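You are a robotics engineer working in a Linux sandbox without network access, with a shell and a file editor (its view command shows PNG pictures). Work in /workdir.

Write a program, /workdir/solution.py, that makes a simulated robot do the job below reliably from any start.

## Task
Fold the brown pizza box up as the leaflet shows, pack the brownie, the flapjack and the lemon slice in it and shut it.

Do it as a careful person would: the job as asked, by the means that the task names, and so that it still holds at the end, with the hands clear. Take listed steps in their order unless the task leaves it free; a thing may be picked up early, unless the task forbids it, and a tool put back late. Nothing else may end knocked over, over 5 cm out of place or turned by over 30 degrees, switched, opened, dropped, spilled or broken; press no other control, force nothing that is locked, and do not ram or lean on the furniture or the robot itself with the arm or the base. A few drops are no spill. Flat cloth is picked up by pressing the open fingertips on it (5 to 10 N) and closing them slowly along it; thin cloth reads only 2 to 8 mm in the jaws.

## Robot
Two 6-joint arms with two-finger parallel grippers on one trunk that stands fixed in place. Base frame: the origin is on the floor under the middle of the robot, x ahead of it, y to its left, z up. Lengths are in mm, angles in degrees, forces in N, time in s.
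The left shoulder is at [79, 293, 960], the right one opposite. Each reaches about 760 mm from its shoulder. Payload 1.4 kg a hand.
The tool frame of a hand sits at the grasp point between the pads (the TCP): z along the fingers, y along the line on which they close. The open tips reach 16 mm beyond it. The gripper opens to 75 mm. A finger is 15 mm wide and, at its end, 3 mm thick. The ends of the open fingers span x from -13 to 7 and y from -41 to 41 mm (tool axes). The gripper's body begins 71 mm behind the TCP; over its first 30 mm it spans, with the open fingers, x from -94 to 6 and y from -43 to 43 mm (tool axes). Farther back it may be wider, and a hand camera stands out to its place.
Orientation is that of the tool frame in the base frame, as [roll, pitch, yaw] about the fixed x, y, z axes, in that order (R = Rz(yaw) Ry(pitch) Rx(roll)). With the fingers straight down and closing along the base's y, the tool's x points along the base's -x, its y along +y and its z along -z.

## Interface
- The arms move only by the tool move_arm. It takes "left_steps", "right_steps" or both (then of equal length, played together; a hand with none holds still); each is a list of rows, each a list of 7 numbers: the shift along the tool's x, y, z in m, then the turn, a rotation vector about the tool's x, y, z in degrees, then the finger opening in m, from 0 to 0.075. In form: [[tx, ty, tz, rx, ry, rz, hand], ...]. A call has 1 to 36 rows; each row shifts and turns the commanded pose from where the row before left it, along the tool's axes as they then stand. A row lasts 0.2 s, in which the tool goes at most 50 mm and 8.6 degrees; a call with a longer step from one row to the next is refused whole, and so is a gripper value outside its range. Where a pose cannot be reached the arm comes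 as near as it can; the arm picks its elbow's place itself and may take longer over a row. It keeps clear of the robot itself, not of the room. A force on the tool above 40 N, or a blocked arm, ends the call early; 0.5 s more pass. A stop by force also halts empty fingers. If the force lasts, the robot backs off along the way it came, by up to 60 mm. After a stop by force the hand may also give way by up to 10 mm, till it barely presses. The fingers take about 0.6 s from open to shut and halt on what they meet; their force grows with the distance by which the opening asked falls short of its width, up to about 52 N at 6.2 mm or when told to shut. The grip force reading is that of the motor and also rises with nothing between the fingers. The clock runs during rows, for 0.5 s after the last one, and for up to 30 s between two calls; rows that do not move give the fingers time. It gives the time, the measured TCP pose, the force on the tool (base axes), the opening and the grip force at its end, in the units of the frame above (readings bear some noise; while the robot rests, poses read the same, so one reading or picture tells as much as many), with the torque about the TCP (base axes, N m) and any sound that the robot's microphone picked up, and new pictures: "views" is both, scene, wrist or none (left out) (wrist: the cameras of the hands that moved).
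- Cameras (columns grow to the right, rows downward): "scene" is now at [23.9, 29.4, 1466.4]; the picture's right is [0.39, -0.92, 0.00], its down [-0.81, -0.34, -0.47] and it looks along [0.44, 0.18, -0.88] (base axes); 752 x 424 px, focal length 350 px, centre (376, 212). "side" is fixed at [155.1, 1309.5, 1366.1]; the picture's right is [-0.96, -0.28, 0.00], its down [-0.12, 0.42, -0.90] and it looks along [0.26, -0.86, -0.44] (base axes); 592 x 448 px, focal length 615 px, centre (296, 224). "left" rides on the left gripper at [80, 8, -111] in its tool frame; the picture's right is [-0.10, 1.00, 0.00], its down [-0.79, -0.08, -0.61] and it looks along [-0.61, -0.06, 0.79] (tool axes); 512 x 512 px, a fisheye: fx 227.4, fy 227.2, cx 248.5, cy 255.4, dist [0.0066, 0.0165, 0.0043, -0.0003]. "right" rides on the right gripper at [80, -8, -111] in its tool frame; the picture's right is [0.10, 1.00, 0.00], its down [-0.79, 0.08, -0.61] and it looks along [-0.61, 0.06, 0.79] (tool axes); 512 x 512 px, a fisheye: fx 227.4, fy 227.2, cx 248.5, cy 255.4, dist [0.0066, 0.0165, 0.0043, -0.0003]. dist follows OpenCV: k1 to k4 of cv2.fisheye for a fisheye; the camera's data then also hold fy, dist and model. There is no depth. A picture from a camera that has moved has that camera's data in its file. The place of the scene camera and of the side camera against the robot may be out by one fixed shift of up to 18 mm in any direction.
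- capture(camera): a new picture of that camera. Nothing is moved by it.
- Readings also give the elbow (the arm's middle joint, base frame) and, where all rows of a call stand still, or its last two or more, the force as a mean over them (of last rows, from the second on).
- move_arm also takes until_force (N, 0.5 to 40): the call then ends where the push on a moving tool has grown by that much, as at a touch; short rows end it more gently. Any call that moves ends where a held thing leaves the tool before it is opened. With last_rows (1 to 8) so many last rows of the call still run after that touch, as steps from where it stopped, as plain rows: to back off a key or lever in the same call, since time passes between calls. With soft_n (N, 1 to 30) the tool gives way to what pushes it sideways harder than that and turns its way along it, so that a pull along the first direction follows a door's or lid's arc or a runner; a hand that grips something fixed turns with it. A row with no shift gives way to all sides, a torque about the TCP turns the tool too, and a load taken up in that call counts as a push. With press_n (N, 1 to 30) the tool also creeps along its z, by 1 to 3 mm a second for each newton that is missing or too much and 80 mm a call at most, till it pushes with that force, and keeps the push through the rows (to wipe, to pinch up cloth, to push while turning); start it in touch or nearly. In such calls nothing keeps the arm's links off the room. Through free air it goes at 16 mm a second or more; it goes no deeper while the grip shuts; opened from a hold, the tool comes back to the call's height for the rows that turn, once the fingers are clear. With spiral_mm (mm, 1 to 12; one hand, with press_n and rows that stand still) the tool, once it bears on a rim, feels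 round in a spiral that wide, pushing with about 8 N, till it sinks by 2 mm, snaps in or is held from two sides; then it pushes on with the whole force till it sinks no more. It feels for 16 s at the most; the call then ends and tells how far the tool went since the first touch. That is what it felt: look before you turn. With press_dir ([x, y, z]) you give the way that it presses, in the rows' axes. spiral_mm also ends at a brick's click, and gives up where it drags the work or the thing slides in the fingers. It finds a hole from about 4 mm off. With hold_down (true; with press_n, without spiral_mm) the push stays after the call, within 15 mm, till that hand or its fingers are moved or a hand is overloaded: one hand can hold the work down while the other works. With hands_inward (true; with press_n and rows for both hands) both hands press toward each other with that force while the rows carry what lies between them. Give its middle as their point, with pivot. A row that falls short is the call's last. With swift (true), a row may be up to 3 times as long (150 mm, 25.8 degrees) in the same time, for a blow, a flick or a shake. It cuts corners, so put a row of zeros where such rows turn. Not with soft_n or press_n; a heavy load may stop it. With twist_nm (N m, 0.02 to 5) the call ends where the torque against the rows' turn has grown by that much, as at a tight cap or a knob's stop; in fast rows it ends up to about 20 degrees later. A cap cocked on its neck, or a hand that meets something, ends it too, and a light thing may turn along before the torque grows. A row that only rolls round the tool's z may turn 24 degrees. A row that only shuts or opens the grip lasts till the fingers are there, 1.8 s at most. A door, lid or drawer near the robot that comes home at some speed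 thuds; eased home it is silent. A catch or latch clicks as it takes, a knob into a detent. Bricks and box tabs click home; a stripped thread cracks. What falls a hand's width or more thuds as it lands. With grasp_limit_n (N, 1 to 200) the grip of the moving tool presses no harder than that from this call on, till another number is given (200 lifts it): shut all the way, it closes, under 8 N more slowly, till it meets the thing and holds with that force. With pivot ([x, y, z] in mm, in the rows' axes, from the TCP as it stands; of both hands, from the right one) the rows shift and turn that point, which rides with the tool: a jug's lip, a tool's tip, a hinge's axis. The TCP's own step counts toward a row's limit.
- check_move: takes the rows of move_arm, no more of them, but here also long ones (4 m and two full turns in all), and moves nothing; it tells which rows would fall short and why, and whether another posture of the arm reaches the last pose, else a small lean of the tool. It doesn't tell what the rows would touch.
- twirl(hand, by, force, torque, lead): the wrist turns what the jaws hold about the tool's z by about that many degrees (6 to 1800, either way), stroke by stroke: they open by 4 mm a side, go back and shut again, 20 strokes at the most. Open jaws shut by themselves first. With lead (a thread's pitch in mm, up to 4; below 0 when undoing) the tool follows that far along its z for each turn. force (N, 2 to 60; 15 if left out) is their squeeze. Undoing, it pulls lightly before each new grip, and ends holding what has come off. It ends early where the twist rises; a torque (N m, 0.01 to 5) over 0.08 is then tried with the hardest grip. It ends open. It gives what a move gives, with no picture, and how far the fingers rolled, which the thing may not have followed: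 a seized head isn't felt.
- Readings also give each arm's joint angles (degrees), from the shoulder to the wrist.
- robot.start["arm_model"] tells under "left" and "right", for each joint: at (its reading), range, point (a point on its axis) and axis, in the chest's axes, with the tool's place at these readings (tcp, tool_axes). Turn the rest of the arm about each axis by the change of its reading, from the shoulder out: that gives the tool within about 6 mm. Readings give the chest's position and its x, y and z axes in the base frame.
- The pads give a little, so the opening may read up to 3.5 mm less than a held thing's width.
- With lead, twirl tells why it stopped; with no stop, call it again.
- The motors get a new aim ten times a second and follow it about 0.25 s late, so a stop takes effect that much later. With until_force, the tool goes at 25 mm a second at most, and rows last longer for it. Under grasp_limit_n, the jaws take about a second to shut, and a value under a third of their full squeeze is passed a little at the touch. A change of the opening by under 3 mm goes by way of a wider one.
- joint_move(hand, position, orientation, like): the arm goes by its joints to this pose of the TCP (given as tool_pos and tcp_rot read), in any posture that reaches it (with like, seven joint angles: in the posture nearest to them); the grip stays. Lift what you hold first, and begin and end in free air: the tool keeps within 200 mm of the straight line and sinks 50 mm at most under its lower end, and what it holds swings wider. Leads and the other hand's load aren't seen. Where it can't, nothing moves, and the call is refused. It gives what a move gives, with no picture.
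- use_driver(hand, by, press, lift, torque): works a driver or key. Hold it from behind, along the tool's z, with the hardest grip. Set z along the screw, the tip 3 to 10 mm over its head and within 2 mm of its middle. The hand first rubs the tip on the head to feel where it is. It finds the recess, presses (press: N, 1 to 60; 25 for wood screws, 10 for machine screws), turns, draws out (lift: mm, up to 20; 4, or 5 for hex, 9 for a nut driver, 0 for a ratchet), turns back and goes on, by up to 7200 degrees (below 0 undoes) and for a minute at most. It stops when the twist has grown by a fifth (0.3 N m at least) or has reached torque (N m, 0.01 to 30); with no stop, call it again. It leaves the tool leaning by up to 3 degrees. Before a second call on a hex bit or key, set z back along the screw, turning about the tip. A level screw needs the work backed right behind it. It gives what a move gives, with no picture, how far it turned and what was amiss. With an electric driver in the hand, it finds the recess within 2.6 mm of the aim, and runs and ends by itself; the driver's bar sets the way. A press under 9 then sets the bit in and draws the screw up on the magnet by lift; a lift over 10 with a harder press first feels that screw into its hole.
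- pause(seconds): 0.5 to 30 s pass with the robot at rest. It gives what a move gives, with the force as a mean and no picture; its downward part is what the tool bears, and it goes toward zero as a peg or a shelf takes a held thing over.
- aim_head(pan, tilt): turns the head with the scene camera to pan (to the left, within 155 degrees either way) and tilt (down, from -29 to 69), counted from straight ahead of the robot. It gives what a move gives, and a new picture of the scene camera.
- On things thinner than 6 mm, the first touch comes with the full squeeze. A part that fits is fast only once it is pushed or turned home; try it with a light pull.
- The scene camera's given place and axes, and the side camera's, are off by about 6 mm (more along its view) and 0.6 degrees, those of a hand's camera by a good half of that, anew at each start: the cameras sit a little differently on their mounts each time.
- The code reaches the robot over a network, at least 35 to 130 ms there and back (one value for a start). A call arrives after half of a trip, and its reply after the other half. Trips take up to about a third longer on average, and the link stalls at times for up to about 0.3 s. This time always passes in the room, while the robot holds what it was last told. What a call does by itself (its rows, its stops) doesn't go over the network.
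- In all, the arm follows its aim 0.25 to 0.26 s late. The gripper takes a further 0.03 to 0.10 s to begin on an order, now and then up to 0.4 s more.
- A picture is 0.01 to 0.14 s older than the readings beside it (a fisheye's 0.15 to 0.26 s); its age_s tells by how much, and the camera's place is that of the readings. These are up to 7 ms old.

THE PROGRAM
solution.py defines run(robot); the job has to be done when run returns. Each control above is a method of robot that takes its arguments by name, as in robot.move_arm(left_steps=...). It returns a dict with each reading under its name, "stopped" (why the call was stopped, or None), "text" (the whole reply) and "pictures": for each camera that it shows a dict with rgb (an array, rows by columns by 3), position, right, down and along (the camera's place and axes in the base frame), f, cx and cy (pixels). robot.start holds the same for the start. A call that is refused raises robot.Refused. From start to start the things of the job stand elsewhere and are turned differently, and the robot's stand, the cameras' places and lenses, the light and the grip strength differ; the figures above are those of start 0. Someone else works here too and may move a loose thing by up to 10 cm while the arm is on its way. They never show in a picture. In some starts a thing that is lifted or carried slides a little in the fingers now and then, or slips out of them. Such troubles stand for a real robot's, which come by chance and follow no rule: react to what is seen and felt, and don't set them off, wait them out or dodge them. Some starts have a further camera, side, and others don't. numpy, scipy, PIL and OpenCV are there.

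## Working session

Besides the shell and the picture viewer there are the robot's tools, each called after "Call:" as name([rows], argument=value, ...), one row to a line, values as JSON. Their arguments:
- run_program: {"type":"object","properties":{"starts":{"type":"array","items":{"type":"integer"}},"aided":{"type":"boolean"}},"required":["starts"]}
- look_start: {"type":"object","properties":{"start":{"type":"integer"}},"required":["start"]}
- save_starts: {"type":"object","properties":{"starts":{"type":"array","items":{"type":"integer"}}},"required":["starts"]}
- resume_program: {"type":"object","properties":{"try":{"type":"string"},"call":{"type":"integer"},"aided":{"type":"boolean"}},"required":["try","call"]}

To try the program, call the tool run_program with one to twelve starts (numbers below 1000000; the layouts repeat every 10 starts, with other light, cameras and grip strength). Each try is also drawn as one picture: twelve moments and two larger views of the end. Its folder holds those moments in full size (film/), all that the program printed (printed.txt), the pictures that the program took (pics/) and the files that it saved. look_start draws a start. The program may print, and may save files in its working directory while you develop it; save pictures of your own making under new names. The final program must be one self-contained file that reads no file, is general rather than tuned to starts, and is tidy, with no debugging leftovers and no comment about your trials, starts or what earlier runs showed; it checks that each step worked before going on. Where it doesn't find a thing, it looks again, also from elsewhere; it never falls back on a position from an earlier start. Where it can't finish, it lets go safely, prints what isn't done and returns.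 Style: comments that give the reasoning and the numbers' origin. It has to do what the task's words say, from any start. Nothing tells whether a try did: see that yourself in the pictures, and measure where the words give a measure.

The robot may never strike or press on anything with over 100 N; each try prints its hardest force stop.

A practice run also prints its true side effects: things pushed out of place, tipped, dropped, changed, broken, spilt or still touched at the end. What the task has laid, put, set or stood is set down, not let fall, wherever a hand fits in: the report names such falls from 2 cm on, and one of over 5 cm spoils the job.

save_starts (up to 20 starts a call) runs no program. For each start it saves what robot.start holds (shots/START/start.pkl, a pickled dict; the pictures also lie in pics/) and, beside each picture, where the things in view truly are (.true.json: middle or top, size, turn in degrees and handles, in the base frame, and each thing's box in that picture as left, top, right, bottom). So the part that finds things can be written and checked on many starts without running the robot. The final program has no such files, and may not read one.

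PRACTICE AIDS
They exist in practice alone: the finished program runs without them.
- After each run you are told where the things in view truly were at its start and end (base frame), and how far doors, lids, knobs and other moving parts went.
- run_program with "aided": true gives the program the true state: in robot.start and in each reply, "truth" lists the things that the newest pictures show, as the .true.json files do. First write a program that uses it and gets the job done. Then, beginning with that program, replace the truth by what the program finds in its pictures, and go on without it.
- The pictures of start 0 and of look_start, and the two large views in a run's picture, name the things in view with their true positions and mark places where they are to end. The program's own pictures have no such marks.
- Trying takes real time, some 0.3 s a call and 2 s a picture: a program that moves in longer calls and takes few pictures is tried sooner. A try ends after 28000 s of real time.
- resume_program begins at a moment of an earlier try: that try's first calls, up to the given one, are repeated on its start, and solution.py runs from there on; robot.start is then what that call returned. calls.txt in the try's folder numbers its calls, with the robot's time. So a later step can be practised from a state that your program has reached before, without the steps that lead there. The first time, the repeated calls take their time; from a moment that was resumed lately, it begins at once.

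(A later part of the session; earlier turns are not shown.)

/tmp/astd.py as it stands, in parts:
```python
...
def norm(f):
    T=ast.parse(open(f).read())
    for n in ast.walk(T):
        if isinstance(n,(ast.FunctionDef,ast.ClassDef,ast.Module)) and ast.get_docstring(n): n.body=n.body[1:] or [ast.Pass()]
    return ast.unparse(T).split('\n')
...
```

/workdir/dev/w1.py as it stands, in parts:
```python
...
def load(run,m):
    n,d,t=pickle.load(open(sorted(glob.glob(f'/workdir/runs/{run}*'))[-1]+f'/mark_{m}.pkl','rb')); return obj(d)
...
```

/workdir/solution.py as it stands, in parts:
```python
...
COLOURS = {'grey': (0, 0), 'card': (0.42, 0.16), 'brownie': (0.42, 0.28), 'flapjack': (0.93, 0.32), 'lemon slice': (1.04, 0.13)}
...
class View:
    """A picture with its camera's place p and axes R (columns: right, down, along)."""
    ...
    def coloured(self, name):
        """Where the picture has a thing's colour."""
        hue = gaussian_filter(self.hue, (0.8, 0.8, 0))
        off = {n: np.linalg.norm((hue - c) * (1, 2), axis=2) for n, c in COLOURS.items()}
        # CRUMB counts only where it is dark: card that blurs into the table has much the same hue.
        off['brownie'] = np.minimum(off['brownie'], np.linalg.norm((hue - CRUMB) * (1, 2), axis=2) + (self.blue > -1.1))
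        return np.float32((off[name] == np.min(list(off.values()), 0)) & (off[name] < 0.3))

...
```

View /workdir/tmp/a.png

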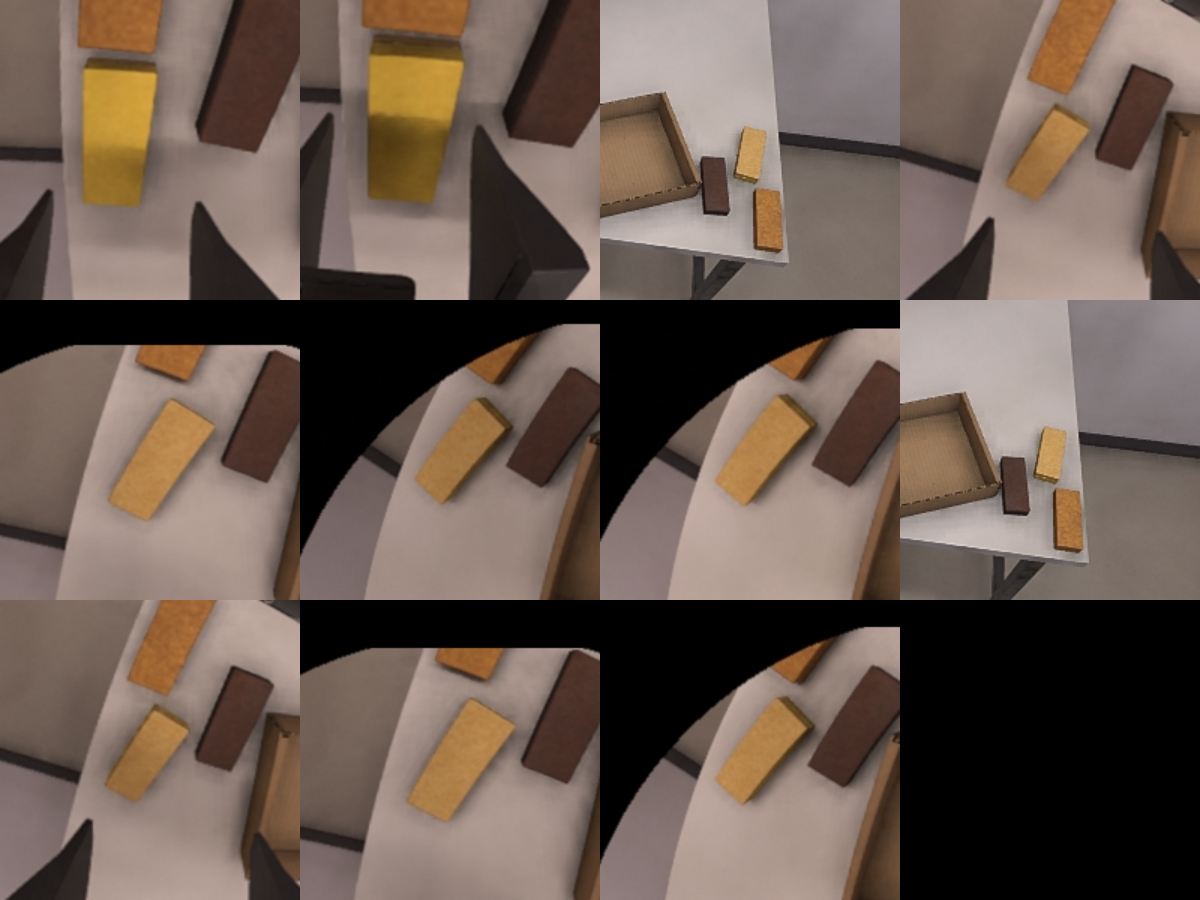

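```bash
cd /workdir; cat dev/d_job0.py; cat dev/i_run.py
```

```text
# ---------------------------------------------------------------- looking about

def heading(deg):
    """The level direction so many degrees to the left of straight ahead."""
    return vec(cosd(deg), sind(deg), 0)


def outward(hand, p):
    """The level direction from a hand's shoulder to p."""
    return unit((np.asarray(p) - (60, 300 * SIDE[hand], 0)) * (1, 1, 0))


def hand_axes(hand, p, out=0.0, aside=0.0, roll=0.0):
    """Fingers down at p, leaning away from the shoulder by `out`, to the left by `aside`, and rolled."""
    e = outward(hand, p)
    z = np.tan(np.radians(out)) * e + np.tan(np.radians(aside)) * np.cross(UP, e) - UP
    return frame(z, -e) @ turn(UP * roll)


# Postures for the survey, spread over those of the work: the tip's place from the blank's middle
# (ahead, toward the hand's own side, up), then the hand's lean, lean aside and roll.
POSTURES = ((-60, 60, 150, 5, 0, 0), (-20, -10, 100, 30, -20, 50), (-40, 100, 110, 10, 20, -50),
            (0, 0, 200, 5, 0, 0), (20, 40, 90, 35, 20, 0), (-80, 20, 90, -5, -15, -20), (-50, -30, 120, 25, 10, 60))


class Eyes(Body):
    """Adds the cameras, and what they have shown."""

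    def __init__(self, robot):
        super().__init__(robot)
        self.box, self.cakes = None, {}
        self.pin = None                # the hand that holds the box down, its pose and its force
        self.scene = None              # the scene camera's pose, once it has been checked against the hands'
        self.edge = self.end = None    # the x of the table's near edge and the y of its right end
        self.sightings, self.places, self.tips = [], [], {h: [] for h in HANDS}

    def hand_view(self, hand):
        """A picture from a hand's camera, placed by what is known of the arm's faults."""
        arm = self.arms[hand]
        view = View(self.call('capture', camera=hand)['pictures'][hand])
        _, _, p, R = links(hand, arm.q)
        view.mount = R.T @ (view.p - p), R.T @ view.R
        p, R = arm.mount(arm.q, arm.way, arm.fault)
        view.p, view.R, view.tool = p + R @ view.mount[0], R @ view.mount[1], (p, R)
        keep(self, view, hand)   #D
        return view

    def scene_view(self):
        """A picture from the head's camera, placed as the survey has found it."""
        view = View(self.call('capture', camera='scene')['pictures']['scene'])
        view.p, view.R = self.scene or (view.p, view.R)
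        keep(self, view, 'scene')   #D
        return view

    def park_way(self, hand):
        """Beside the shoulder, out of the other arm's way and out of the scene camera's view of the work."""
        p = vec(270, 430 * SIDE[hand], 960)
        return Way(p, hand_axes(hand, p, 5), speed=45, free=True)

    def park(self, *hands):
        self.move(**{h: self.park_way(h) for h in hands})

    def look_way(self, hand, p, out=5.0, aside=0.0, roll=0.0):
        """Open fingers over p, so that the camera sees what lies there; nearer and more aslant if need be."""
        for lean in np.arange(out, 60, 2):
            R = hand_axes(hand, p, lean, aside, roll)
            if self.arms[hand].solve(p, R)[1] > 14:
                break
            p = p - 8 * outward(hand, p)
        return Way(p, R, 75, speed=45, free=True)

    def find_blank(self):
        """The flat blank in the scene camera's picture. The head turns only if it is not there."""
        for turned in (None, (25, 55), (-10, 55), (8, 45)):
            if turned:
                self.call('aim_head', pan=turned[0], tilt=turned[1])
                self.scene = None
            view = self.scene_view()
            # The search covers all of the table that the arms reach: x from 260 to 700, y from -170 to 470.
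            blank, score = search(Box(480, 150, 0), view, vec(220, 320), np.arange(-60, 61, 5))
            if score > 0.35:
                return refine(blank, [view], {'place': (20, 20, 10)}, (4, 2, 1.5)), view
        raise Failed('the flat box is nowhere to be seen')

    def sight(self, hand, way):
        """Looks at the blank from one posture and notes where that puts the camera and the fingers."""
        arm = self.arms[hand]
        self.move(**{hand: way}, rest=2)
        view = self.hand_view(hand)
        tip = tip_offset(view, *view.tool, arm.opening)
        if tip is not None:
            self.tips[hand].append(tip)
        fits = []
        # The blank's straight edges lie so close together that a fit may settle on the wrong ones: two starts are tried.
        for blank in (self.box, search(self.box, view, vec(75, 75), np.arange(-12, 13, 3))[0]):
            seen = copy.copy(view)
            info = fit_camera(seen, blank, 20, 6, (22, 14, 8, 5, 3))
            hits, count = agreement(blank, [seen])
            if info is not None and hits > 0.62 * count:
                fits.append((hits / count, info, (blank.local(seen.p), blank.R.T @ seen.R)))
        LOG(hand, 'tip', tip, 'fit', [round(f[0], 2) for f in fits])   #D
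        if fits:
            _, info, pose = max(fits, key=lambda fit: fit[0])
            # A picture's own scatter (half a pixel), and what the arm's model cannot follow.
            spread = np.linalg.inv(info) * 0.25 + np.diag(vec(0.4, 0.4, 0.4, 0.1, 0.1, 0.1) ** 2)
            self.sightings.append((hand, arm.q.copy(), arm.way.copy(), view.mount, len(self.places) - 1,
                                   pose, np.linalg.inv(np.linalg.cholesky(spread))))

    def survey(self, postures):
        """Each hand looks at the flat blank, whose shape is known, from several postures. That gives the
        arms' faults, and then the scene camera's. It counts only if the blank lay still meanwhile."""
        self.park(*HANDS)
        self.box = self.find_blank()[0]
        for _ in range(3):
            self.places.append(self.box.place)
            old = len(self.sightings)
            for hand, s in SIDE.items():
                for x, y, z, out, aside, roll in postures:
                    self.sight(hand, self.look_way(hand, self.box.at(0, 0, z) + (x, s * y, 0), out, s * aside, s * roll))
                p, R = self.arms[hand].aim
                self.move(**{hand: [Way(p + 40 * UP, R), self.park_way(hand)]})
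            self.box, view = self.find_blank()
            if self.box.distance(self.places[-1]) > 9:      # 4 pixels of the scene camera
                del self.sightings[old:]
            elif all(sum(s[0] == h for s in self.sightings) > 1 and self.tips[h] for h in HANDS):
                break
        else:
            raise Failed('the hand cameras do not find the flat box')
        self.places = calibrate(self.arms, self.places, self.sightings)
        for hand, arm in self.arms.items():
            # The pads' rounded ends reach 2 mm beyond the corner that the camera sees.
            arm.fingers = np.median(self.tips[hand], 0) + 2 * UP
            arm.aim = arm.pose(arm.aim_q + PLAY * arm.way)
        self.box.place = self.places[-1]
        if fit_camera(view, self.box, 15, 0.8, (12, 6, 3, 2)) is not None:
            self.scene = view.p, view.R
        self.edge, self.end = table_edges(view)
        gauge(self)   #D

    def get_ready(self):
        """From this pose of the head the scene camera sees the whole of the table that is in reach."""
        self.park(*HANDS)
        self.call('aim_head', pan=8, tilt=58)
        self.scene = None
        self.survey(POSTURES[:3])

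    def fit_box(self, views, unsure=()):
        """The box as the pictures show it, or None. `unsure` are creases that may stand at any angle."""
        best, most, angles = None, 0, self.box.angles
        # Till the roll holds them, standing sides may have been pushed outward, though not flat.
        least = {n: 51 for n in ('side+', 'side-') if angles[n] > 40 and angles['front'] < 80}
        unsure = {**least, **dict.fromkeys(unsure, 0)}
        rock = {'rock': 3.0} if angles['rock'] else {}
        # Someone may have moved it by 10 cm, so it is looked for that far round.
        found = search(self.box, views[0], vec(130, 130), np.arange(-24, 25, 4))[0]
        sure = [k for k in range(len(PANELS)) if not any(k in family(name) for name in unsure)]
        for box in [found] if self.box.distance(found.place) < 8 else [self.box, found]:
            box = refine(box, views, {'place': (10, 10, 5), **rock}, (8, 4), sure)
            for name in unsure:
                box = scan(box, views, name, unsure[name])
            # The roll holds the sides; till then they may give, as the back and the lid do after it. Folded ears stay.
            loose = ('back', 'lid') if box.angles['front'] > 80 else [
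                n for n in CREASES if abs(box.angles[n]) > 5 and not ('ear' in n and box.angles[n] > 75)]
            spread = {'place': (5, 5, 3), **rock, **dict.fromkeys(loose, 3.0), **dict.fromkeys(unsure, 5.0)}
            box = refine(box, views, spread, (4, 2, 1.5))
            hits, count = agreement(box, views)
            LOG('   fit', round(hits), count)   #D
            if hits > max(most, 0.4 * count, 40):
                best, most, box.sure = box, hits, hits / count
        return best

    def look(self, *unsure, hand='left', y=25.0, also=()):
        """Looks down on the box, from elsewhere if that does not show it, and takes over what is seen."""
        for shift in ((0, 0, 0), (-50, 50 * SIDE[hand], 20), (-50, -50, 20)):
            self.move(**{hand: self.look_way(hand, self.box.at(0, y * SIDE[hand], 195) + shift)}, rest=2)
            view = self.hand_view(hand)
            box = self.fit_box([view, *also], unsure)
            if box:
                self.box = box
                versus(self, 'look')   #D
                self.park(hand)
                return view
        raise Failed('the box is not where it was')

    def seen_in(self, view):
        """The box, with its creases as they are known, where a picture shows it; the old one if that fits better."""
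        seen = refine(search(self.box, view, vec(130, 130), np.arange(-24, 25, 6))[0], [view], {'place': (10, 10, 5)}, (8, 4, 2))
        near = refine(self.box, [view], {'place': (6, 6, 3)}, (8, 4, 2))
        LOG('   confirm', seen.place - self.box.place, near.place - self.box.place, [round(agreement(b, [view])[0]) for b in (seen, near, self.box)])   #D
        return max((self.box, near, seen), key=lambda box: agreement(box, [view])[0] / (1.25 if box is seen else 1))

    def confirm(self, hand):
        """A last look from just above: someone may have moved the box while the hand was on its way.
        The two hands' cameras may disagree by 8 mm or so, which is no cause for alarm."""
        seen = self.seen_in(self.hand_view(hand))
        if self.box.distance(seen.place) > 15:
            self.box = seen
            raise Failed('the box has been moved')
        return seen

    def put_down(self):
        """Sets down what the hands hold up, before they let go of it."""

    def draw_back(self, hand):
        """Lets go and rises clear of the box, toward the hand's own shoulder."""
        arm = self.arms[hand]
        p, R = arm.pose()
        if np.linalg.norm(p - self.park_way(hand).p) < 20:
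            return
        if arm.opening > arm.gap + 1:
            self.release(hand, Way(p, R, min(arm.opening + 30, 75)), grasp_limit_n=200)
        rise = [Way(p + z * UP - 0.2 * z * outward(hand, p), R, speed=20) for z in range(20, 121, 20)]
        self.move(**{hand: [w for w in rise if w.p[2] < TABLE + 220 and arm.solve(w.p, R)[1] > 5] + [self.park_way(hand)]})

    def withdraw(self):
        """Takes both hands safely off the work. Where one is in the other's way, that one goes on the second round."""
        hands = HANDS[::-1] if self.pin and self.pin[0] == HANDS[0] else HANDS      # one that holds the box down goes last
        self.pin = None
        for step, *hand in [(self.put_down,)] + [(self.draw_back, hand) for hand in hands * 2]:
            try:
                step(*hand)
            except self.mishaps as why:
                print('drawing back:', why)
                LOG('!! drawing back', why)   #D

    def attempt(self, what, step):
        """Whether a step runs to its end. If it does not, the hands are drawn back."""
        try:
            step()
            return True
        except self.mishaps as why:
            print('%s: %s' % (what, why))
            LOG('!!', what, why)   #D
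            self.withdraw()
            return False

    def insist(self, what, done, step, check, tries=6):
        """Does a step, looks, and does it again until the look shows that it has worked."""
        for _ in range(tries):
            if done():
                return
            self.attempt(what, step)
            if not self.attempt('checking on ' + what, check):
                check()
        if not done():
            raise Failed(what + ' did not work')


# ---------------------------------------------------------------- the job

# Each step with the number of goes that it gets; those with one go repeat their own parts till they have worked.
STEPS = (('find the box', Packer.get_ready, 3),
         ('make room for folding', Packer.clear_cakes, 3),
         ('slide the flat box into reach', Packer.place_blank, 3),
         ('fold the sides up', Packer.fold_sides, 1),
         ('fold the ears in', Packer.fold_ears, 1),
         ('roll the front wall over the ears', Packer.fold_front, 1),
         ('raise the back wall and the lid', Packer.raise_back, 1),
         ("fold in the lid's wings and flap", Packer.fold_lid_edges, 1),
         ('pack the cakes', Packer.pack, 1),
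         ('shut the lid', Packer.shut, 1))


def run(robot):
    """Does the steps in their order. If one cannot be finished, the hands let go and what is left is printed."""
    job = Packer(robot)
    job = make(Packer, robot)   #D
    for k, (what, step, goes) in enumerate(STEPS):
        if k < getattr(job, 'stage', 0): continue   #D
        job.stage = k   #D
        if RESUME and k == 5 and job.curl() > 5: job.look_at_front()   #D
        if k == STOP: return   #D
        if not any(job.attempt(what, lambda: step(job)) for _ in range(goes)):
            print('Not done:', '; '.join(what for what, _, _ in STEPS[k:]))
            return
        job.stage = k + 1; mark(job, 'K%d' % (k + 1))   #D
    print('The box is folded, packed and shut.')
```

```bash
cd /workdir; cat dev/z_dev.py; cat mkall; cat mkfinal; grep -n "class Cake" -B3 -A30 dev/b_box.py; grep -n "^CAKE\|^BASE_W\|^FACE\|^CARD" dev/*.py; ls runs | tail -60 | tr '\n' ' '
```

```text
import pickle, base64, traceback, time
np.set_printoptions(precision=1, suppress=True, linewidth=220, legacy='1.25')
_log = None
def LOG(*a):
    global _log
    if _log is None: _log = open('log.txt', 'w')
    print(*[round(float(x), 1) if isinstance(x, (float, np.floating)) else vec(*x) if isinstance(x, tuple) else x for x in a], file=_log, flush=True)
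TRUE_NAMES = {'left side': 'side-', 'right side': 'side+', 'left front ear': 'front ear-', 'right front ear': 'front ear+',
              'left back ear': 'back ear-', 'right back ear': 'back ear+', 'front wall': 'front', 'wall top': 'top',
              'inner wall': 'inner', 'back wall': 'back', 'lid': 'lid', 'lid flap': 'flap', 'left lid wing': 'wing-', 'right lid wing': 'wing+'}
class Counted:
    def __init__(s, robot, n):
        s._r, s.n, s.start, s.Refused, s.truth, s.fresh, s.truths = robot, n, robot.start, robot.Refused, {}, set(), {}
        s.take(robot.start)
    def take(s, r):
        if r.get('truth'):
            s.fresh = set()
            for t in r['truth']:
                n = t['name'].replace('brown pizza box', '').strip() or 'box'
                n = TRUE_NAMES.get(n, n); s.truth[n] = t; s.fresh.add(n)
    def __getattr__(s, k):
        f = getattr(s._r, k)
        def g(**a):
            r = f(**a); s.n += 1; s.take(r); s.pic = r.get('pictures')
            ex = [l for l in r['text'].split('\n') if not l.startswith(('left_', 'right_', 'time_s', 'chest', 'head', 'left joints', 'right joints'))]
            ex = [l for l in ex if not l.startswith('stops so far')]
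            if ex and k == 'move_arm': LOG('   #', s.n, ex)
            if r.get('stopped') and 'held thing' not in r['stopped']: LOG('   ##', [l for l in r['text'].split('\n') if 'joint angles' in l or 'tool_pos' in l or 'contact_force' in l or 'gap' in l])
            return r
        return g
FILM = False
STOP = 99
def show(j, tag='', cam=None, always=False):
    """logs the truth"""
    r = j.robot
    if not (FILM or always): return
    if cam: j.call('capture', camera=cam)
    b = r.truth.get('box')
    LOG('T', r.n, tag, b and (b['centre'], b['yaw'], b['tilt']).__repr__(), {n: t['now'] for n, t in r.truth.items() if 'now' in t and n in r.fresh and abs(t['now']) > .5 and (FILM or n in (('front', 'top', 'inner') if j.stage < 6 else ('back', 'lid', 'flap')))})
def where(j, h, tag=''):
    a = j.arms[h]
    LOG(' ', j.robot.n, tag, h[0], 'at', j.box.local(a.pose()[0]), 'miss', j.miss(h) @ j.box.R, 'F', a.force @ j.box.R, 'gap', a.opening)
def probe(j, h, t):
    a = j.arms[h]; where(j, h, t)
    LOG('        q', a.q, 'lag', a.told - a.q, 'turn', turn_of(a.pose()[1] @ a.aim[1].T) @ j.box.R, 'Rt', j.box.local(j.arms['right'].pose()[0]))
    show(j, '', 'side')
    if t > 100: show(j, '', 'right')
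def plain(v):
    if isinstance(v, (Arm, Thing)): return ('OBJ', type(v).__name__, plain(v.__dict__))
    if isinstance(v, dict): return {k: plain(x) for k, x in v.items()}
    return v
def obj(v):
    if isinstance(v, tuple) and len(v) == 3 and isinstance(v[0], str) and v[0] == 'OBJ':
        o = object.__new__(globals()[v[1]]); o.__dict__.update(obj(v[2]))
        if v[1] == 'Box': o.angles.setdefault('rock', o.__dict__.pop('rock', 0.0))
        return o
    if isinstance(v, dict): return {k: obj(x) for k, x in v.items()}
    return v
def mark(j, name):
    d = {k: v for k, v in j.__dict__.items() if k not in ('robot', 'last')}
    pickle.dump((j.robot.n, plain(d), j.robot.truth), open('mark_%s.pkl' % name.replace(' ', '_'), 'wb'))
    LOG('== MARK', name, 'call', j.robot.n, 't', j.last['time_s'])
def keep(j, view, cam):
    r = j.robot
    pickle.dump((cam, view.p, view.R, {k: cv2.imencode('.png', np.ascontiguousarray(v))[1] if k == 'rgb' else v for k, v in r.pic[cam].items()}, plain(j.box), plain(j.cakes), {n: r.truth[n] for n in r.fresh}, getattr(j, 'gauge', None)), open('view_%03d.pkl' % r.n, 'wb'))
def gauge(j):
    t = j.robot.truth.get('box')
    if t:
        j.gauge = (j.box.place.copy(), vec(*t['centre'][:2], t['yaw']))
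        LOG('gauge', j.gauge[0] - j.gauge[1], 'edges', j.edge, j.end, 'scene', j.scene is not None, 'fingers', *[a.fingers for a in j.arms.values()])
def true_place(g, t):
    a, b = g
    return vec(*(a[:2] + turn(UP * (a[2] - b[2]))[:2, :2] @ (t['centre'][:2] - b[:2])), t['yaw'] + a[2] - b[2])
def versus(j, tag, cake=None):
    r = j.robot
    if cake is not None:
        e = (cake.place - true_place(j.gauge, r.truth[cake.name]) + (0, 0, 90)) if cake.name in r.fresh else None
        LOG('V', r.n, tag, cake.name, cake.place, 'err', None if e is None else vec(e[0], e[1], e[2] % 180 - 90)); return
    LOG('V', r.n, tag, j.box.place, 'err', j.box.place - true_place(j.gauge, r.truth['box']) if 'box' in r.fresh else None,
        ' '.join('%s %.0f/%s' % (n.replace('back ear', 'be').replace('front ear', 'fe'), a, round(r.truth[n]['now']) if n in r.fresh else '') for n, a in j.box.angles.items() if abs(a) > 1 or n in r.fresh and abs(r.truth[n]['now']) > 1))
def make(cls, robot):
    if RESUME is None: return cls(Counted(robot, 0))
    n, d, truth = pickle.loads(base64.b64decode(RESUME[min(RESUME, key=lambda t: abs(t - robot.start['time_s']))]))
    j = cls(Counted(robot, n)); j.__dict__.update(obj(d))
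    if 'longer' in d: j.edge, j.end, j.gauge = 245, -360, (vec(415 - 5.3, 106.6, .65), vec(415, 100, 0))
    j.robot.truth = {**truth, **j.robot.truth}
    return j
def fingers(j, h, tag):
    a = j.arms[h]; p, R = a.pose(); b = j.box; o = R[:, 1] * a.opening / 2
    LOG('  ', j.robot.n, tag, 'grip', j.last[h + '_grasp_force'], 'gap', a.opening, 'tips', b.local(p - o), b.local(p + o), 'F', a.force @ b.R)

BOXES = [[458,228],[496,136],[497,46],[457,71],[388.55,132.87],[479,292],[492,44],[444,280],[457,251],[522,115]]
INDUCE = {9: 'deep', 3: 120}
_did = []
def induced(j, tag):
    try: induce(j, tag)
    except Failed: LOG('!! INDUCED', tag); return True
def induce(j, tag):
    for t in j.robot.start.get('truth') or ():
        if t['name'] == 'brown pizza box' and RESUME is None:
            L = int(np.argmin(np.linalg.norm(np.array(BOXES) - t['centre'][:2], axis=1)))
            if INDUCE.get(L) == tag and not _did:
                if tag == 'drop': j.play({'right': [(j.arms['right'].told, 50.0)]}, rest=3)
                _did.append(1); raise Failed('INDUCED %s' % tag)
# layout: (which cake, share of the way to the lay place, further shift in the box's frame, turn)
DROPS = {0: (3, (-22, -60), 0), 1: (3, (-5, -45), 8), 2: (2, (-30, -62), -12), 4: (1, (15, -55), -20), 5: (2, (-50, -135), -30), 6: (1, (-22, -93), 0), 7: (3, (-22, -38), 0), 8: (1, (-125, -120), -70)}
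def layout(j):
    for t in j.robot.start.get('truth') or ():
        if t['name'] == 'brown pizza box' and RESUME is None:
            return int(np.argmin(np.linalg.norm(np.array(BOXES) - t['centre'][:2], axis=1)))
def induce_drop(j, p, R):
    d = DROPS.get(layout(j))
    if d and j.stage == 8 and len(j.packed) == d[0] and 'drop' not in _did:
        _did.append('drop')
        q = j.box.at(*d[1], 0)
        j.move(right=Way((*q[:2], TABLE + 88), turn(UP * d[2]) @ R, speed=30, free=True), rest=1, carrying=True)
        j.play({'right': [(j.arms['right'].told, 50.0)]}, rest=3)
        raise Failed('INDUCED drop %s' % (d,))
#!/bin/bash
cd /workdir/dev; ../mk "$@" f_fold.py g_lid.py h_cake.py i_run.py e.py
#!/bin/bash
cd /workdir/dev; cat a_core.py b_box.py c_see.py d_job0.py f_fold.py g_lid.py h_cake.py i_run.py | grep -v '#D$' > ../solution.py
cd ..; python3 -m py_compile solution.py && (python3 -m pyflakes solution.py 2>/dev/null; wc -l solution.py; grep -nE 'LOG|show\(|where\(self|fingers\(self|mark\(|keep\(|versus|gauge' solution.py)
134-CAKE = vec(100, 40, 21)      # length, width and height, the same for all three
135-
136-
137:class Cake(Thing):
138-    """A slice: a block whose length lies along its yaw."""
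139-    faces = Faces([np.c_[whole([(a / 2, -b / 2), (a / 2, b / 2)]), np.zeros(4)]
140-                   for a, b in CAKE[[[0, 1], [0, 2], [0, 2], [2, 1], [2, 1]]]], 0.0, 4.0)
141-    sides = np.array([turn(v) for v in ((0, 0, 0), (90, 0, 0), (-90, 0, 0), (0, 90, 0), (0, -90, 0))])
142-
143-    def __init__(self, name, x, y, yaw, floor=TABLE):
144-        super().__init__(x, y, yaw)
145-        self.name, self.floor = name, floor
146-
147-    def poses(self):
148-        R = turn(UP * self.place[2])
149-        return R @ self.sides, (self.sides[:, :, 2] * CAKE / 2) @ R.T + vec(*self.place[:2], self.floor + CAKE[2] / 2)
150-
151-
152-def crease(box, name, along=0.0):
153-    """A crease in the room: the point `along` mm from its middle (counted in the blank's x or y),
154-    its axis, and the parent panel's outward direction and normal."""
155-    parent, at, axis, line = PANELS[name]
156-    R, t = panel_poses(box.angles)[parent]
157-    run = abs(axis)
158-    on = line[np.linalg.norm(np.cross(line - at, axis), axis=1) < 0.1] @ run
159-    p = at + run * ((on.min() + on.max()) / 2 + along)
160-    return box.at(*(R @ p + t)), box.R @ R @ axis, box.R @ R @ np.cross(UP, axis), box.R @ R @ UP
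dev/b_box.py:6:CARD = 2.9                                  # the card's thickness
dev/b_box.py:7:FACE = CARD / 2                             # from its middle, which the model follows, to a face
dev/b_box.py:8:BASE_W, BASE_L, WALL = 91.6, 96.6, 53.0     # half the floor's width and length, and the walls' height
dev/b_box.py:134:CAKE = vec(100, 40, 21)      # length, width and height, the same for all three
dev/c_see.py:9:CAKES = ('brownie', 'flapjack', 'lemon slice')
081_start75 081_start76 081_start77 081_start78 081_start80 081_start82 081_start83 081_start84 081_start86 081_start89 081_start90 081_start91 082_start100 082_start101 082_start102 082_start103 082_start104 082_start105 082_start106 082_start107 082_start108 082_start109 082_start110 082_start111 083_start10220 083_start11321 083_start12425 083_start13527 083_start2412 083_start3513 083_start4614 083_start5715 083_start6816 083_start7917 083_start8018 083_start9119 084_start200 084_start201 084_start202 084_start203 084_start204 084_start205 084_start206 084_start207 084_start208 084_start209 084_start214 084_start2412 085_start108017 085_start219128 085_start31340 085_start330239 085_start42451 085_start441346 085_start53562 085_start552453 085_start64673 085_start75784 085_start86895 085_start97906 
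```

```bash
cd /workdir; cat > /tmp/hu2.py <<'E'
import sys, json, glob, importlib.util, numpy as np, cv2
spec=importlib.util.spec_from_file_location('S',sys.argv[1]); S=importlib.util.module_from_spec(spec); spec.loader.exec_module(S)
def pic(f):
    j=json.load(open(f[:-4]+'.json')); j['rgb']=cv2.imread(f)[...,::-1]; return j
tiles=[]
runs=sorted(glob.glob('runs/08[45]_*'))
for d in runs:
    fs=sorted(glob.glob(d+'/pics/*_scene.png'))
    f=fs[-1]
    k=int(f.split('/')[-1][:3])
    rs=[g for g in sorted(glob.glob(d+'/pics/*_right.png')) if int(g.split('/')[-1][:3])>k]
    out=[]
    for g in [f]+rs[:6]:
        v=S.View(pic(g))
        hue=S.gaussian_filter(v.hue,(.8,.8,0))
        off={n:np.linalg.norm((hue-c)*(1,2),axis=2) for n,c in S.COLOURS.items()}
        o=np.linalg.norm((hue-(0.69,0.19))*(1,2),axis=2)
        m=(o<np.min(list(off.values()),0))
        red=v.blue+v.warmth
        mo=cv2.morphologyEx(m.astype(np.uint8),cv2.MORPH_OPEN,np.ones((5,5)))>0
        card=cv2.morphologyEx(v.coloured('card'),cv2.MORPH_OPEN,np.ones((5,5)))>0
        out.append('%d(%s) c%s'%(mo.sum(), np.percentile(red[mo],(5,50,95)).round(2) if mo.any() else '', np.percentile(red[card],(50,99)).round(2) if card.any() else ''))
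    print(d[5:], *out)
E
python3 /tmp/hu2.py solution.py
```

```text
084_start200 155([-1.05 -0.87 -0.47]) c[-0.46 -0.24] 6367([-1.33 -0.89 -0.69]) c[-0.43 -0.23] 6179([-1.33 -0.88 -0.71]) c[-0.38 -0.22] 5729([-1.53 -0.99 -0.47]) c[-0.52 -0.28] 2466([-1.31 -0.96 -0.78]) c[-0.58 -0.3 ] 4341([-1.42 -0.98 -0.79]) c[-0.66 -0.27]
084_start201 99([-1.2  -0.95 -0.75]) c[-0.4  -0.18] 415([-1.09 -0.85 -0.75]) c[-0.71 -0.32] 953([-1.1  -0.83 -0.54]) c[-0.74 -0.23] 2797([-1.56 -1.1  -0.34]) c[-0.56 -0.28] 358([-1.54 -1.16 -0.92]) c[-0.66 -0.3 ] 2074([-1.44 -1.1  -0.86]) c[-0.68 -0.28]
084_start202 229([-1.11 -0.93 -0.78]) c[-0.44 -0.18] 387([-0.8  -0.1  -0.04]) c[-0.1   0.01] 316([-1.42 -0.8  -0.21]) c[-0.08  0.02] 2819([-1.38 -1.05 -0.3 ]) c[-0.57 -0.33] 365([-1.4  -1.06 -0.78]) c[-0.64 -0.32] 2518([-1.3  -1.04 -0.75]) c[-0.65 -0.33]
084_start203 117([-0.9  -0.81 -0.76]) c[-0.48 -0.17] 149([-0.48 -0.33 -0.12]) c[-0.69 -0.22] 20([-0.49 -0.45 -0.24]) c[-0.71 -0.21] 3216([-1.44 -1.03 -0.81]) c[-0.56 -0.37] 1230([-1.34 -1.02 -0.8 ]) c[-0.66 -0.3 ] 4804([-1.35 -1.06 -0.72]) c[-0.65 -0.36]
084_start204 369([-1.21 -1.   -0.71]) c[-0.43 -0.15] 2714([-1.92 -1.16 -0.06]) c[-0.46 -0.07] 530([-1.84 -0.5  -0.06]) c[-0.51 -0.06] 3654([-1.4  -1.   -0.26]) c[-0.52 -0.26] 1288([-1.3  -0.97 -0.79]) c[-0.6  -0.27] 2423([-1.38 -0.96 -0.77]) c[-0.62 -0.25]
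084_start205 218([-1.07 -0.86 -0.56]) c[-0.42 -0.19] 95([-0.91 -0.79 -0.51]) c[-0.5  -0.23] 0() c[-0.58 -0.24] 1839([-1.38 -0.94 -0.84]) c[-0.48 -0.16] 342([-1.49 -0.93 -0.75]) c[-0.57 -0.18] 2231([-1.25 -0.86 -0.58]) c[-0.57 -0.15]
084_start206 311([-1.22 -0.96 -0.84]) c[-0.47 -0.18] 174([-1.18 -0.96 -0.81]) c[-0.77 -0.34] 1520([-1.14 -0.9  -0.8 ]) c[-0.82 -0.31] 2628([-1.5  -1.07 -0.35]) c[-0.62 -0.39] 571([-1.33 -1.   -0.88]) c[-0.72 -0.41] 1973([-1.35 -1.16 -0.9 ]) c[-0.72 -0.39]
084_start207 457([-0.46 -0.39 -0.12]) c[-0.44 -0.13] 740([-1.39 -0.93 -0.8 ]) c[-0.59 -0.15] 4046([-1.47 -0.98 -0.89]) c[-0.43 -0.13] 2762([-1.5  -1.03 -0.82]) c[-0.57 -0.33] 2168([-1.32 -1.01 -0.43]) c[-0.65 -0.31] 2561([-1.38 -0.98 -0.8 ]) c[-0.66 -0.32]
084_start208 0() c[-0.45 -0.22] 1214([-1.42 -0.95 -0.85]) c[-0.7  -0.17] 1076([-1.39 -1.   -0.88]) c[-0.71 -0.19] 2583([-1.42 -0.98 -0.43]) c[-0.58 -0.32] 864([-1.39 -1.03 -0.85]) c[-0.66 -0.34] 1558([-1.39 -1.12 -0.86]) c[-0.69 -0.31]
084_start209 490([-1.04 -0.74 -0.38]) c[-0.45 -0.15] 570([-1.32 -0.97 -0.85]) c[-0.61 -0.17] 653([-1.35 -0.97 -0.53]) c[-0.84 -0.2 ] 2581([-1.36 -0.98 -0.3 ]) c[-0.58 -0.32] 513([-1.28 -0.99 -0.87]) c[-0.64 -0.32] 1395([-1.33 -1.02 -0.8 ]) c[-0.66 -0.33]
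084_start214 198([-1.17 -1.   -0.82]) c[-0.44 -0.22] 4212([-1.7  -1.06 -0.02]) c[-0.53 -0.06] 5025([-1.67 -1.05 -0.02]) c[-0.54 -0.02] 3957([-1.51 -1.07 -0.37]) c[-0.54 -0.27] 647([-1.47 -1.08 -0.83]) c[-0.65 -0.27] 1726([-1.46 -1.05 -0.79]) c[-0.66 -0.27]
084_start2412 60([-1.09 -0.95 -0.83]) c[-0.46 -0.24] 713([-0.53 -0.08 -0.04]) c[-0.15 -0.04] 150([-0.57 -0.41 -0.04]) c[-0.12 -0.01] 2358([-1.44 -1.04 -0.39]) c[-0.59 -0.38] 118([-1.24 -1.   -0.89]) c[-0.66 -0.37] 1579([-1.32 -1.15 -0.81]) c[-0.7  -0.37]
085_start108017 50([-1.06 -0.89 -0.78]) c[-0.42 -0.19] 319([-1.38 -1.09 -0.87]) c[-0.57 -0.23] 3160([-1.43 -0.97 -0.84]) c[-0.49 -0.2 ] 1089([-1.46 -0.99 -0.73]) c[-0.53 -0.29] 466([-1.43 -1.1  -0.86]) c[-0.62 -0.28] 1671([-1.37 -0.91 -0.73]) c[-0.63 -0.28]
085_start219128 25([-0.98 -0.83 -0.78]) c[-0.44 -0.19] 1037([-1.46 -0.97 -0.85]) c[-0.67 -0.23] 1803([-1.38 -0.97 -0.82]) c[-0.6  -0.25] 2229([-1.47 -0.94 -0.34]) c[-0.53 -0.29] 910([-1.36 -0.96 -0.81]) c[-0.63 -0.31] 2060([-1.37 -1.03 -0.81]) c[-0.65 -0.29]
085_start31340 168([-1.04 -0.83 -0.71]) c[-0.44 -0.2 ] 2350([-1.29 -0.89 -0.76]) c[-0.57 -0.31] 718([-1.59 -0.96 -0.83]) c[-0.71 -0.31] 2658([-1.5  -0.98 -0.26]) c[-0.61 -0.36] 1331([-1.42 -1.03 -0.88]) c[-0.65 -0.36] 1503([-1.4  -1.02 -0.9 ]) c[-0.69 -0.37]
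085_start330239 220([-1.17 -0.93 -0.71]) c[-0.42 -0.17] 819([-1.4  -1.05 -0.84]) c[-0.67 -0.24] 1622([-1.36 -0.97 -0.58]) c[-0.82 -0.35] 2405([-1.41 -0.98 -0.27]) c[-0.56 -0.29] 368([-1.34 -1.03 -0.85]) c[-0.63 -0.31] 1001([-1.29 -0.99 -0.78]) c[-0.66 -0.29]
085_start42451 0() c[-0.5  -0.18]
085_start441346 216([-1.16 -0.97 -0.75]) c[-0.43 -0.2 ] 1027([-1.2  -0.83 -0.74]) c[-0.71 -0.25] 1588([-1.11 -0.82 -0.41]) c[-0.75 -0.21] 3689([-1.49 -1.04 -0.31]) c[-0.54 -0.32] 996([-1.3  -0.96 -0.83]) c[-0.63 -0.33] 2296([-1.36 -1.09 -0.79]) c[-0.65 -0.32]
085_start53562 333([-1.27 -1.02 -0.88]) c[-0.45 -0.18] 0() c[-0.63 -0.28] 50([-0.79 -0.49 -0.38]) c[-0.58 -0.28] 2752([-1.47 -1.06 -0.36]) c[-0.51 -0.26] 108([-1.44 -1.1  -0.88]) c[-0.62 -0.27] 1199([-1.3  -1.17 -0.75]) c[-0.67 -0.25]
085_start552453 253([-1.14 -0.94 -0.78]) c[-0.48 -0.29] 577([-1.19 -0.89 -0.27]) c[-0.67 -0.3 ] 109([-1.34 -1.08 -0.97]) c[-0.7  -0.29] 3619([-1.31 -1.03 -0.87]) c[-0.57 -0.39] 1914([-1.37 -1.03 -0.84]) c[-0.67 -0.37] 4223([-1.36 -1.07 -0.53]) c[-0.66 -0.38]
085_start64673 30([-1.17 -1.05 -0.98]) c[-0.43 -0.19] 257([-1.09 -0.43 -0.06]) c[-0.73 -0.14] 15([-0.49 -0.45 -0.28]) c[-0.74 -0.29] 3096([-1.56 -1.21 -0.89]) c[-0.59 -0.37] 1067([-1.33 -0.99 -0.82]) c[-0.65 -0.35] 2535([-1.47 -1.14 -0.8 ]) c[-0.7  -0.35]
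085_start75784 207([-1.09 -0.48 -0.11]) c[-0.4  -0.15] 3160([-1.61 -0.6  -0.08]) c[-0.52 -0.24] 1273([-1.88 -0.41 -0.07]) c[-0.55 -0.1 ] 4457([-1.5  -1.06 -0.37]) c[-0.54 -0.26] 847([-1.45 -1.12 -0.84]) c[-0.64 -0.29] 2273([-1.46 -1.03 -0.8 ]) c[-0.68 -0.26]
085_start86895 479([-0.88  0.09  0.12]) c[-0.32  0.1 ] 2987([-1.01 -0.4   0.02]) c[-0.32  0.01] 4042([-1.02 -0.01  0.05]) c[-0.31  0.04] 3442([-1.11 -0.41  0.02]) c[-0.4   0.01]
085_start97906 269([-1.26 -1.02 -0.86]) c[-0.46 -0.2 ] 288([-1.34 -0.98 -0.8 ]) c[-0.71 -0.33] 405([-1.23 -0.85 -0.36]) c[-0.77 -0.32] 3093([-1.47 -1.03 -0.29]) c[-0.54 -0.31] 538([-1.27 -0.98 -0.83]) c[-0.65 -0.33] 1474([-1.29 -1.05 -0.81]) c[-0.65 -0.31]
```

```bash
cd /workdir; python3 - <<'E'
import cv2, numpy as np
a=cv2.imread('runs/085_start86895/pics/444_right.png'); b=cv2.imread('runs/085_start86895/pics/463_right.png'); c=cv2.imread('runs/085_start86895/pics/457_scene.png')
cv2.imwrite('tmp/a.png',np.hstack([cv2.resize(a[60:260,180:380],(600,600),interpolation=cv2.INTER_CUBIC),cv2.resize(c[190:310,420:540],(600,600),interpolation=cv2.INTER_CUBIC)]))
E
ls runs/085_start86895 runs/085_start86895/film; tail -12 runs/085_start86895/calls.txt
```

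```text
runs/085_start86895:
calls.txt
film
film.png
pics
printed.txt
solution.py

runs/085_start86895/film:
00_0s.png
01_35s.png
02_70s.png
03_111s.png
04_169s.png
05_231s.png
06_359s.png
07_474s.png
08_587s.png
09_739s.png
10_864s.png
11_959s.png
414 942.1 s move_arm
415 942.1 s capture
416 946.0 s move_arm
417 947.3 s move_arm
418 947.3 s capture
419 950.6 s move_arm
420 950.7 s capture
421 952.5 s move_arm
422 952.6 s capture
423 954.8 s move_arm
424 954.9 s capture
425 958.8 s move_arm
```

View /workdir/tmp/a.png

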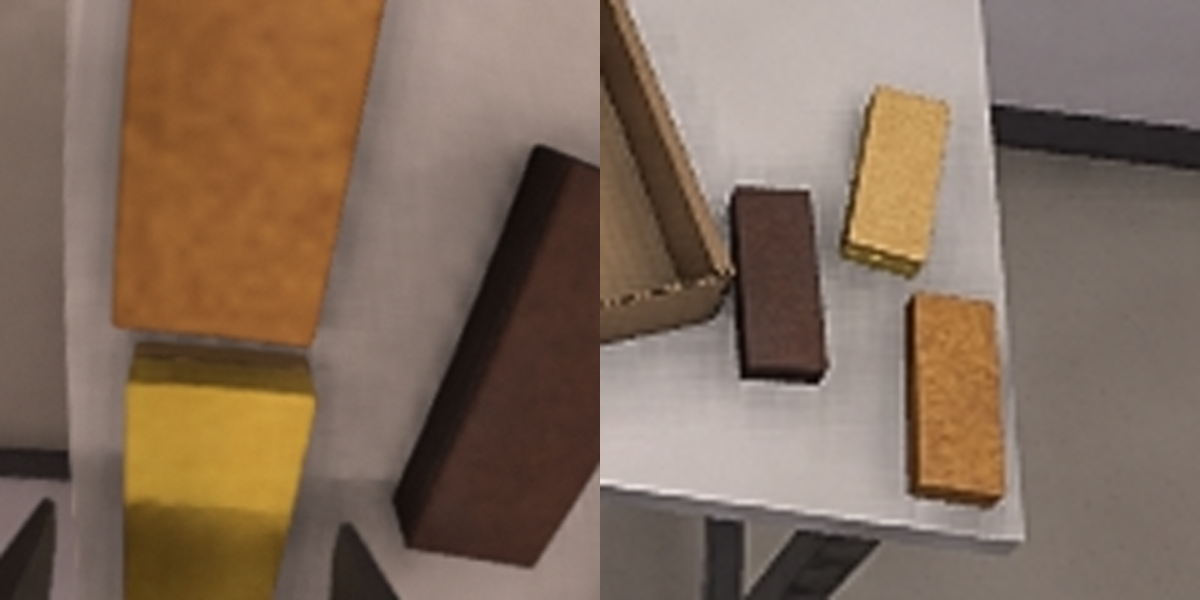

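```bash
cd /workdir; cat > /tmp/hu3.py <<'E'
import sys, json, glob, importlib.util, numpy as np, cv2
spec=importlib.util.spec_from_file_location('S',sys.argv[1]); S=importlib.util.module_from_spec(spec); spec.loader.exec_module(S)
def pic(f):
    j=json.load(open(f[:-4]+'.json')); j['rgb']=cv2.imread(f)[...,::-1]; return j
tiles=[]
for d,i in (('084_start202',1),('084_start204',1),('084_start214',1),('084_start214',2),('084_start2412',1),('085_start75784',0),('085_start75784',1),('084_start207',0),('084_start206',3),('085_start64673',1),('085_start86895',1),('085_start53562',3)):
    d='runs/'+d
    f=sorted(glob.glob(d+'/pics/*_scene.png'))[-1]
    k=int(f.split('/')[-1][:3])
    rs=[f]+[g for g in sorted(glob.glob(d+'/pics/*_right.png')) if int(g.split('/')[-1][:3])>k]
    g=rs[i]
    v=S.View(pic(g))
    hue=S.gaussian_filter(v.hue,(.8,.8,0))
    off={n:np.linalg.norm((hue-c)*(1,2),axis=2) for n,c in S.COLOURS.items()}
    o=np.linalg.norm((hue-(0.69,0.19))*(1,2),axis=2)
    m=(o<np.min(list(off.values()),0))&(v.blue+v.warmth>-0.35)
    im=cv2.imread(g); c,_=cv2.findContours(m.astype(np.uint8),cv2.RETR_LIST,cv2.CHAIN_APPROX_NONE); cv2.drawContours(im,c,-1,(255,0,0),1)
    if 'scene' in g: im=im[:,200:624]
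    tiles.append(cv2.resize(im,(400,400)))
cv2.imwrite('tmp/a.png',np.vstack([np.hstack(tiles[i:i+4]) for i in (0,4,8)]))
E
python3 /tmp/hu3.py solution.py
```

```text
(no output)
```

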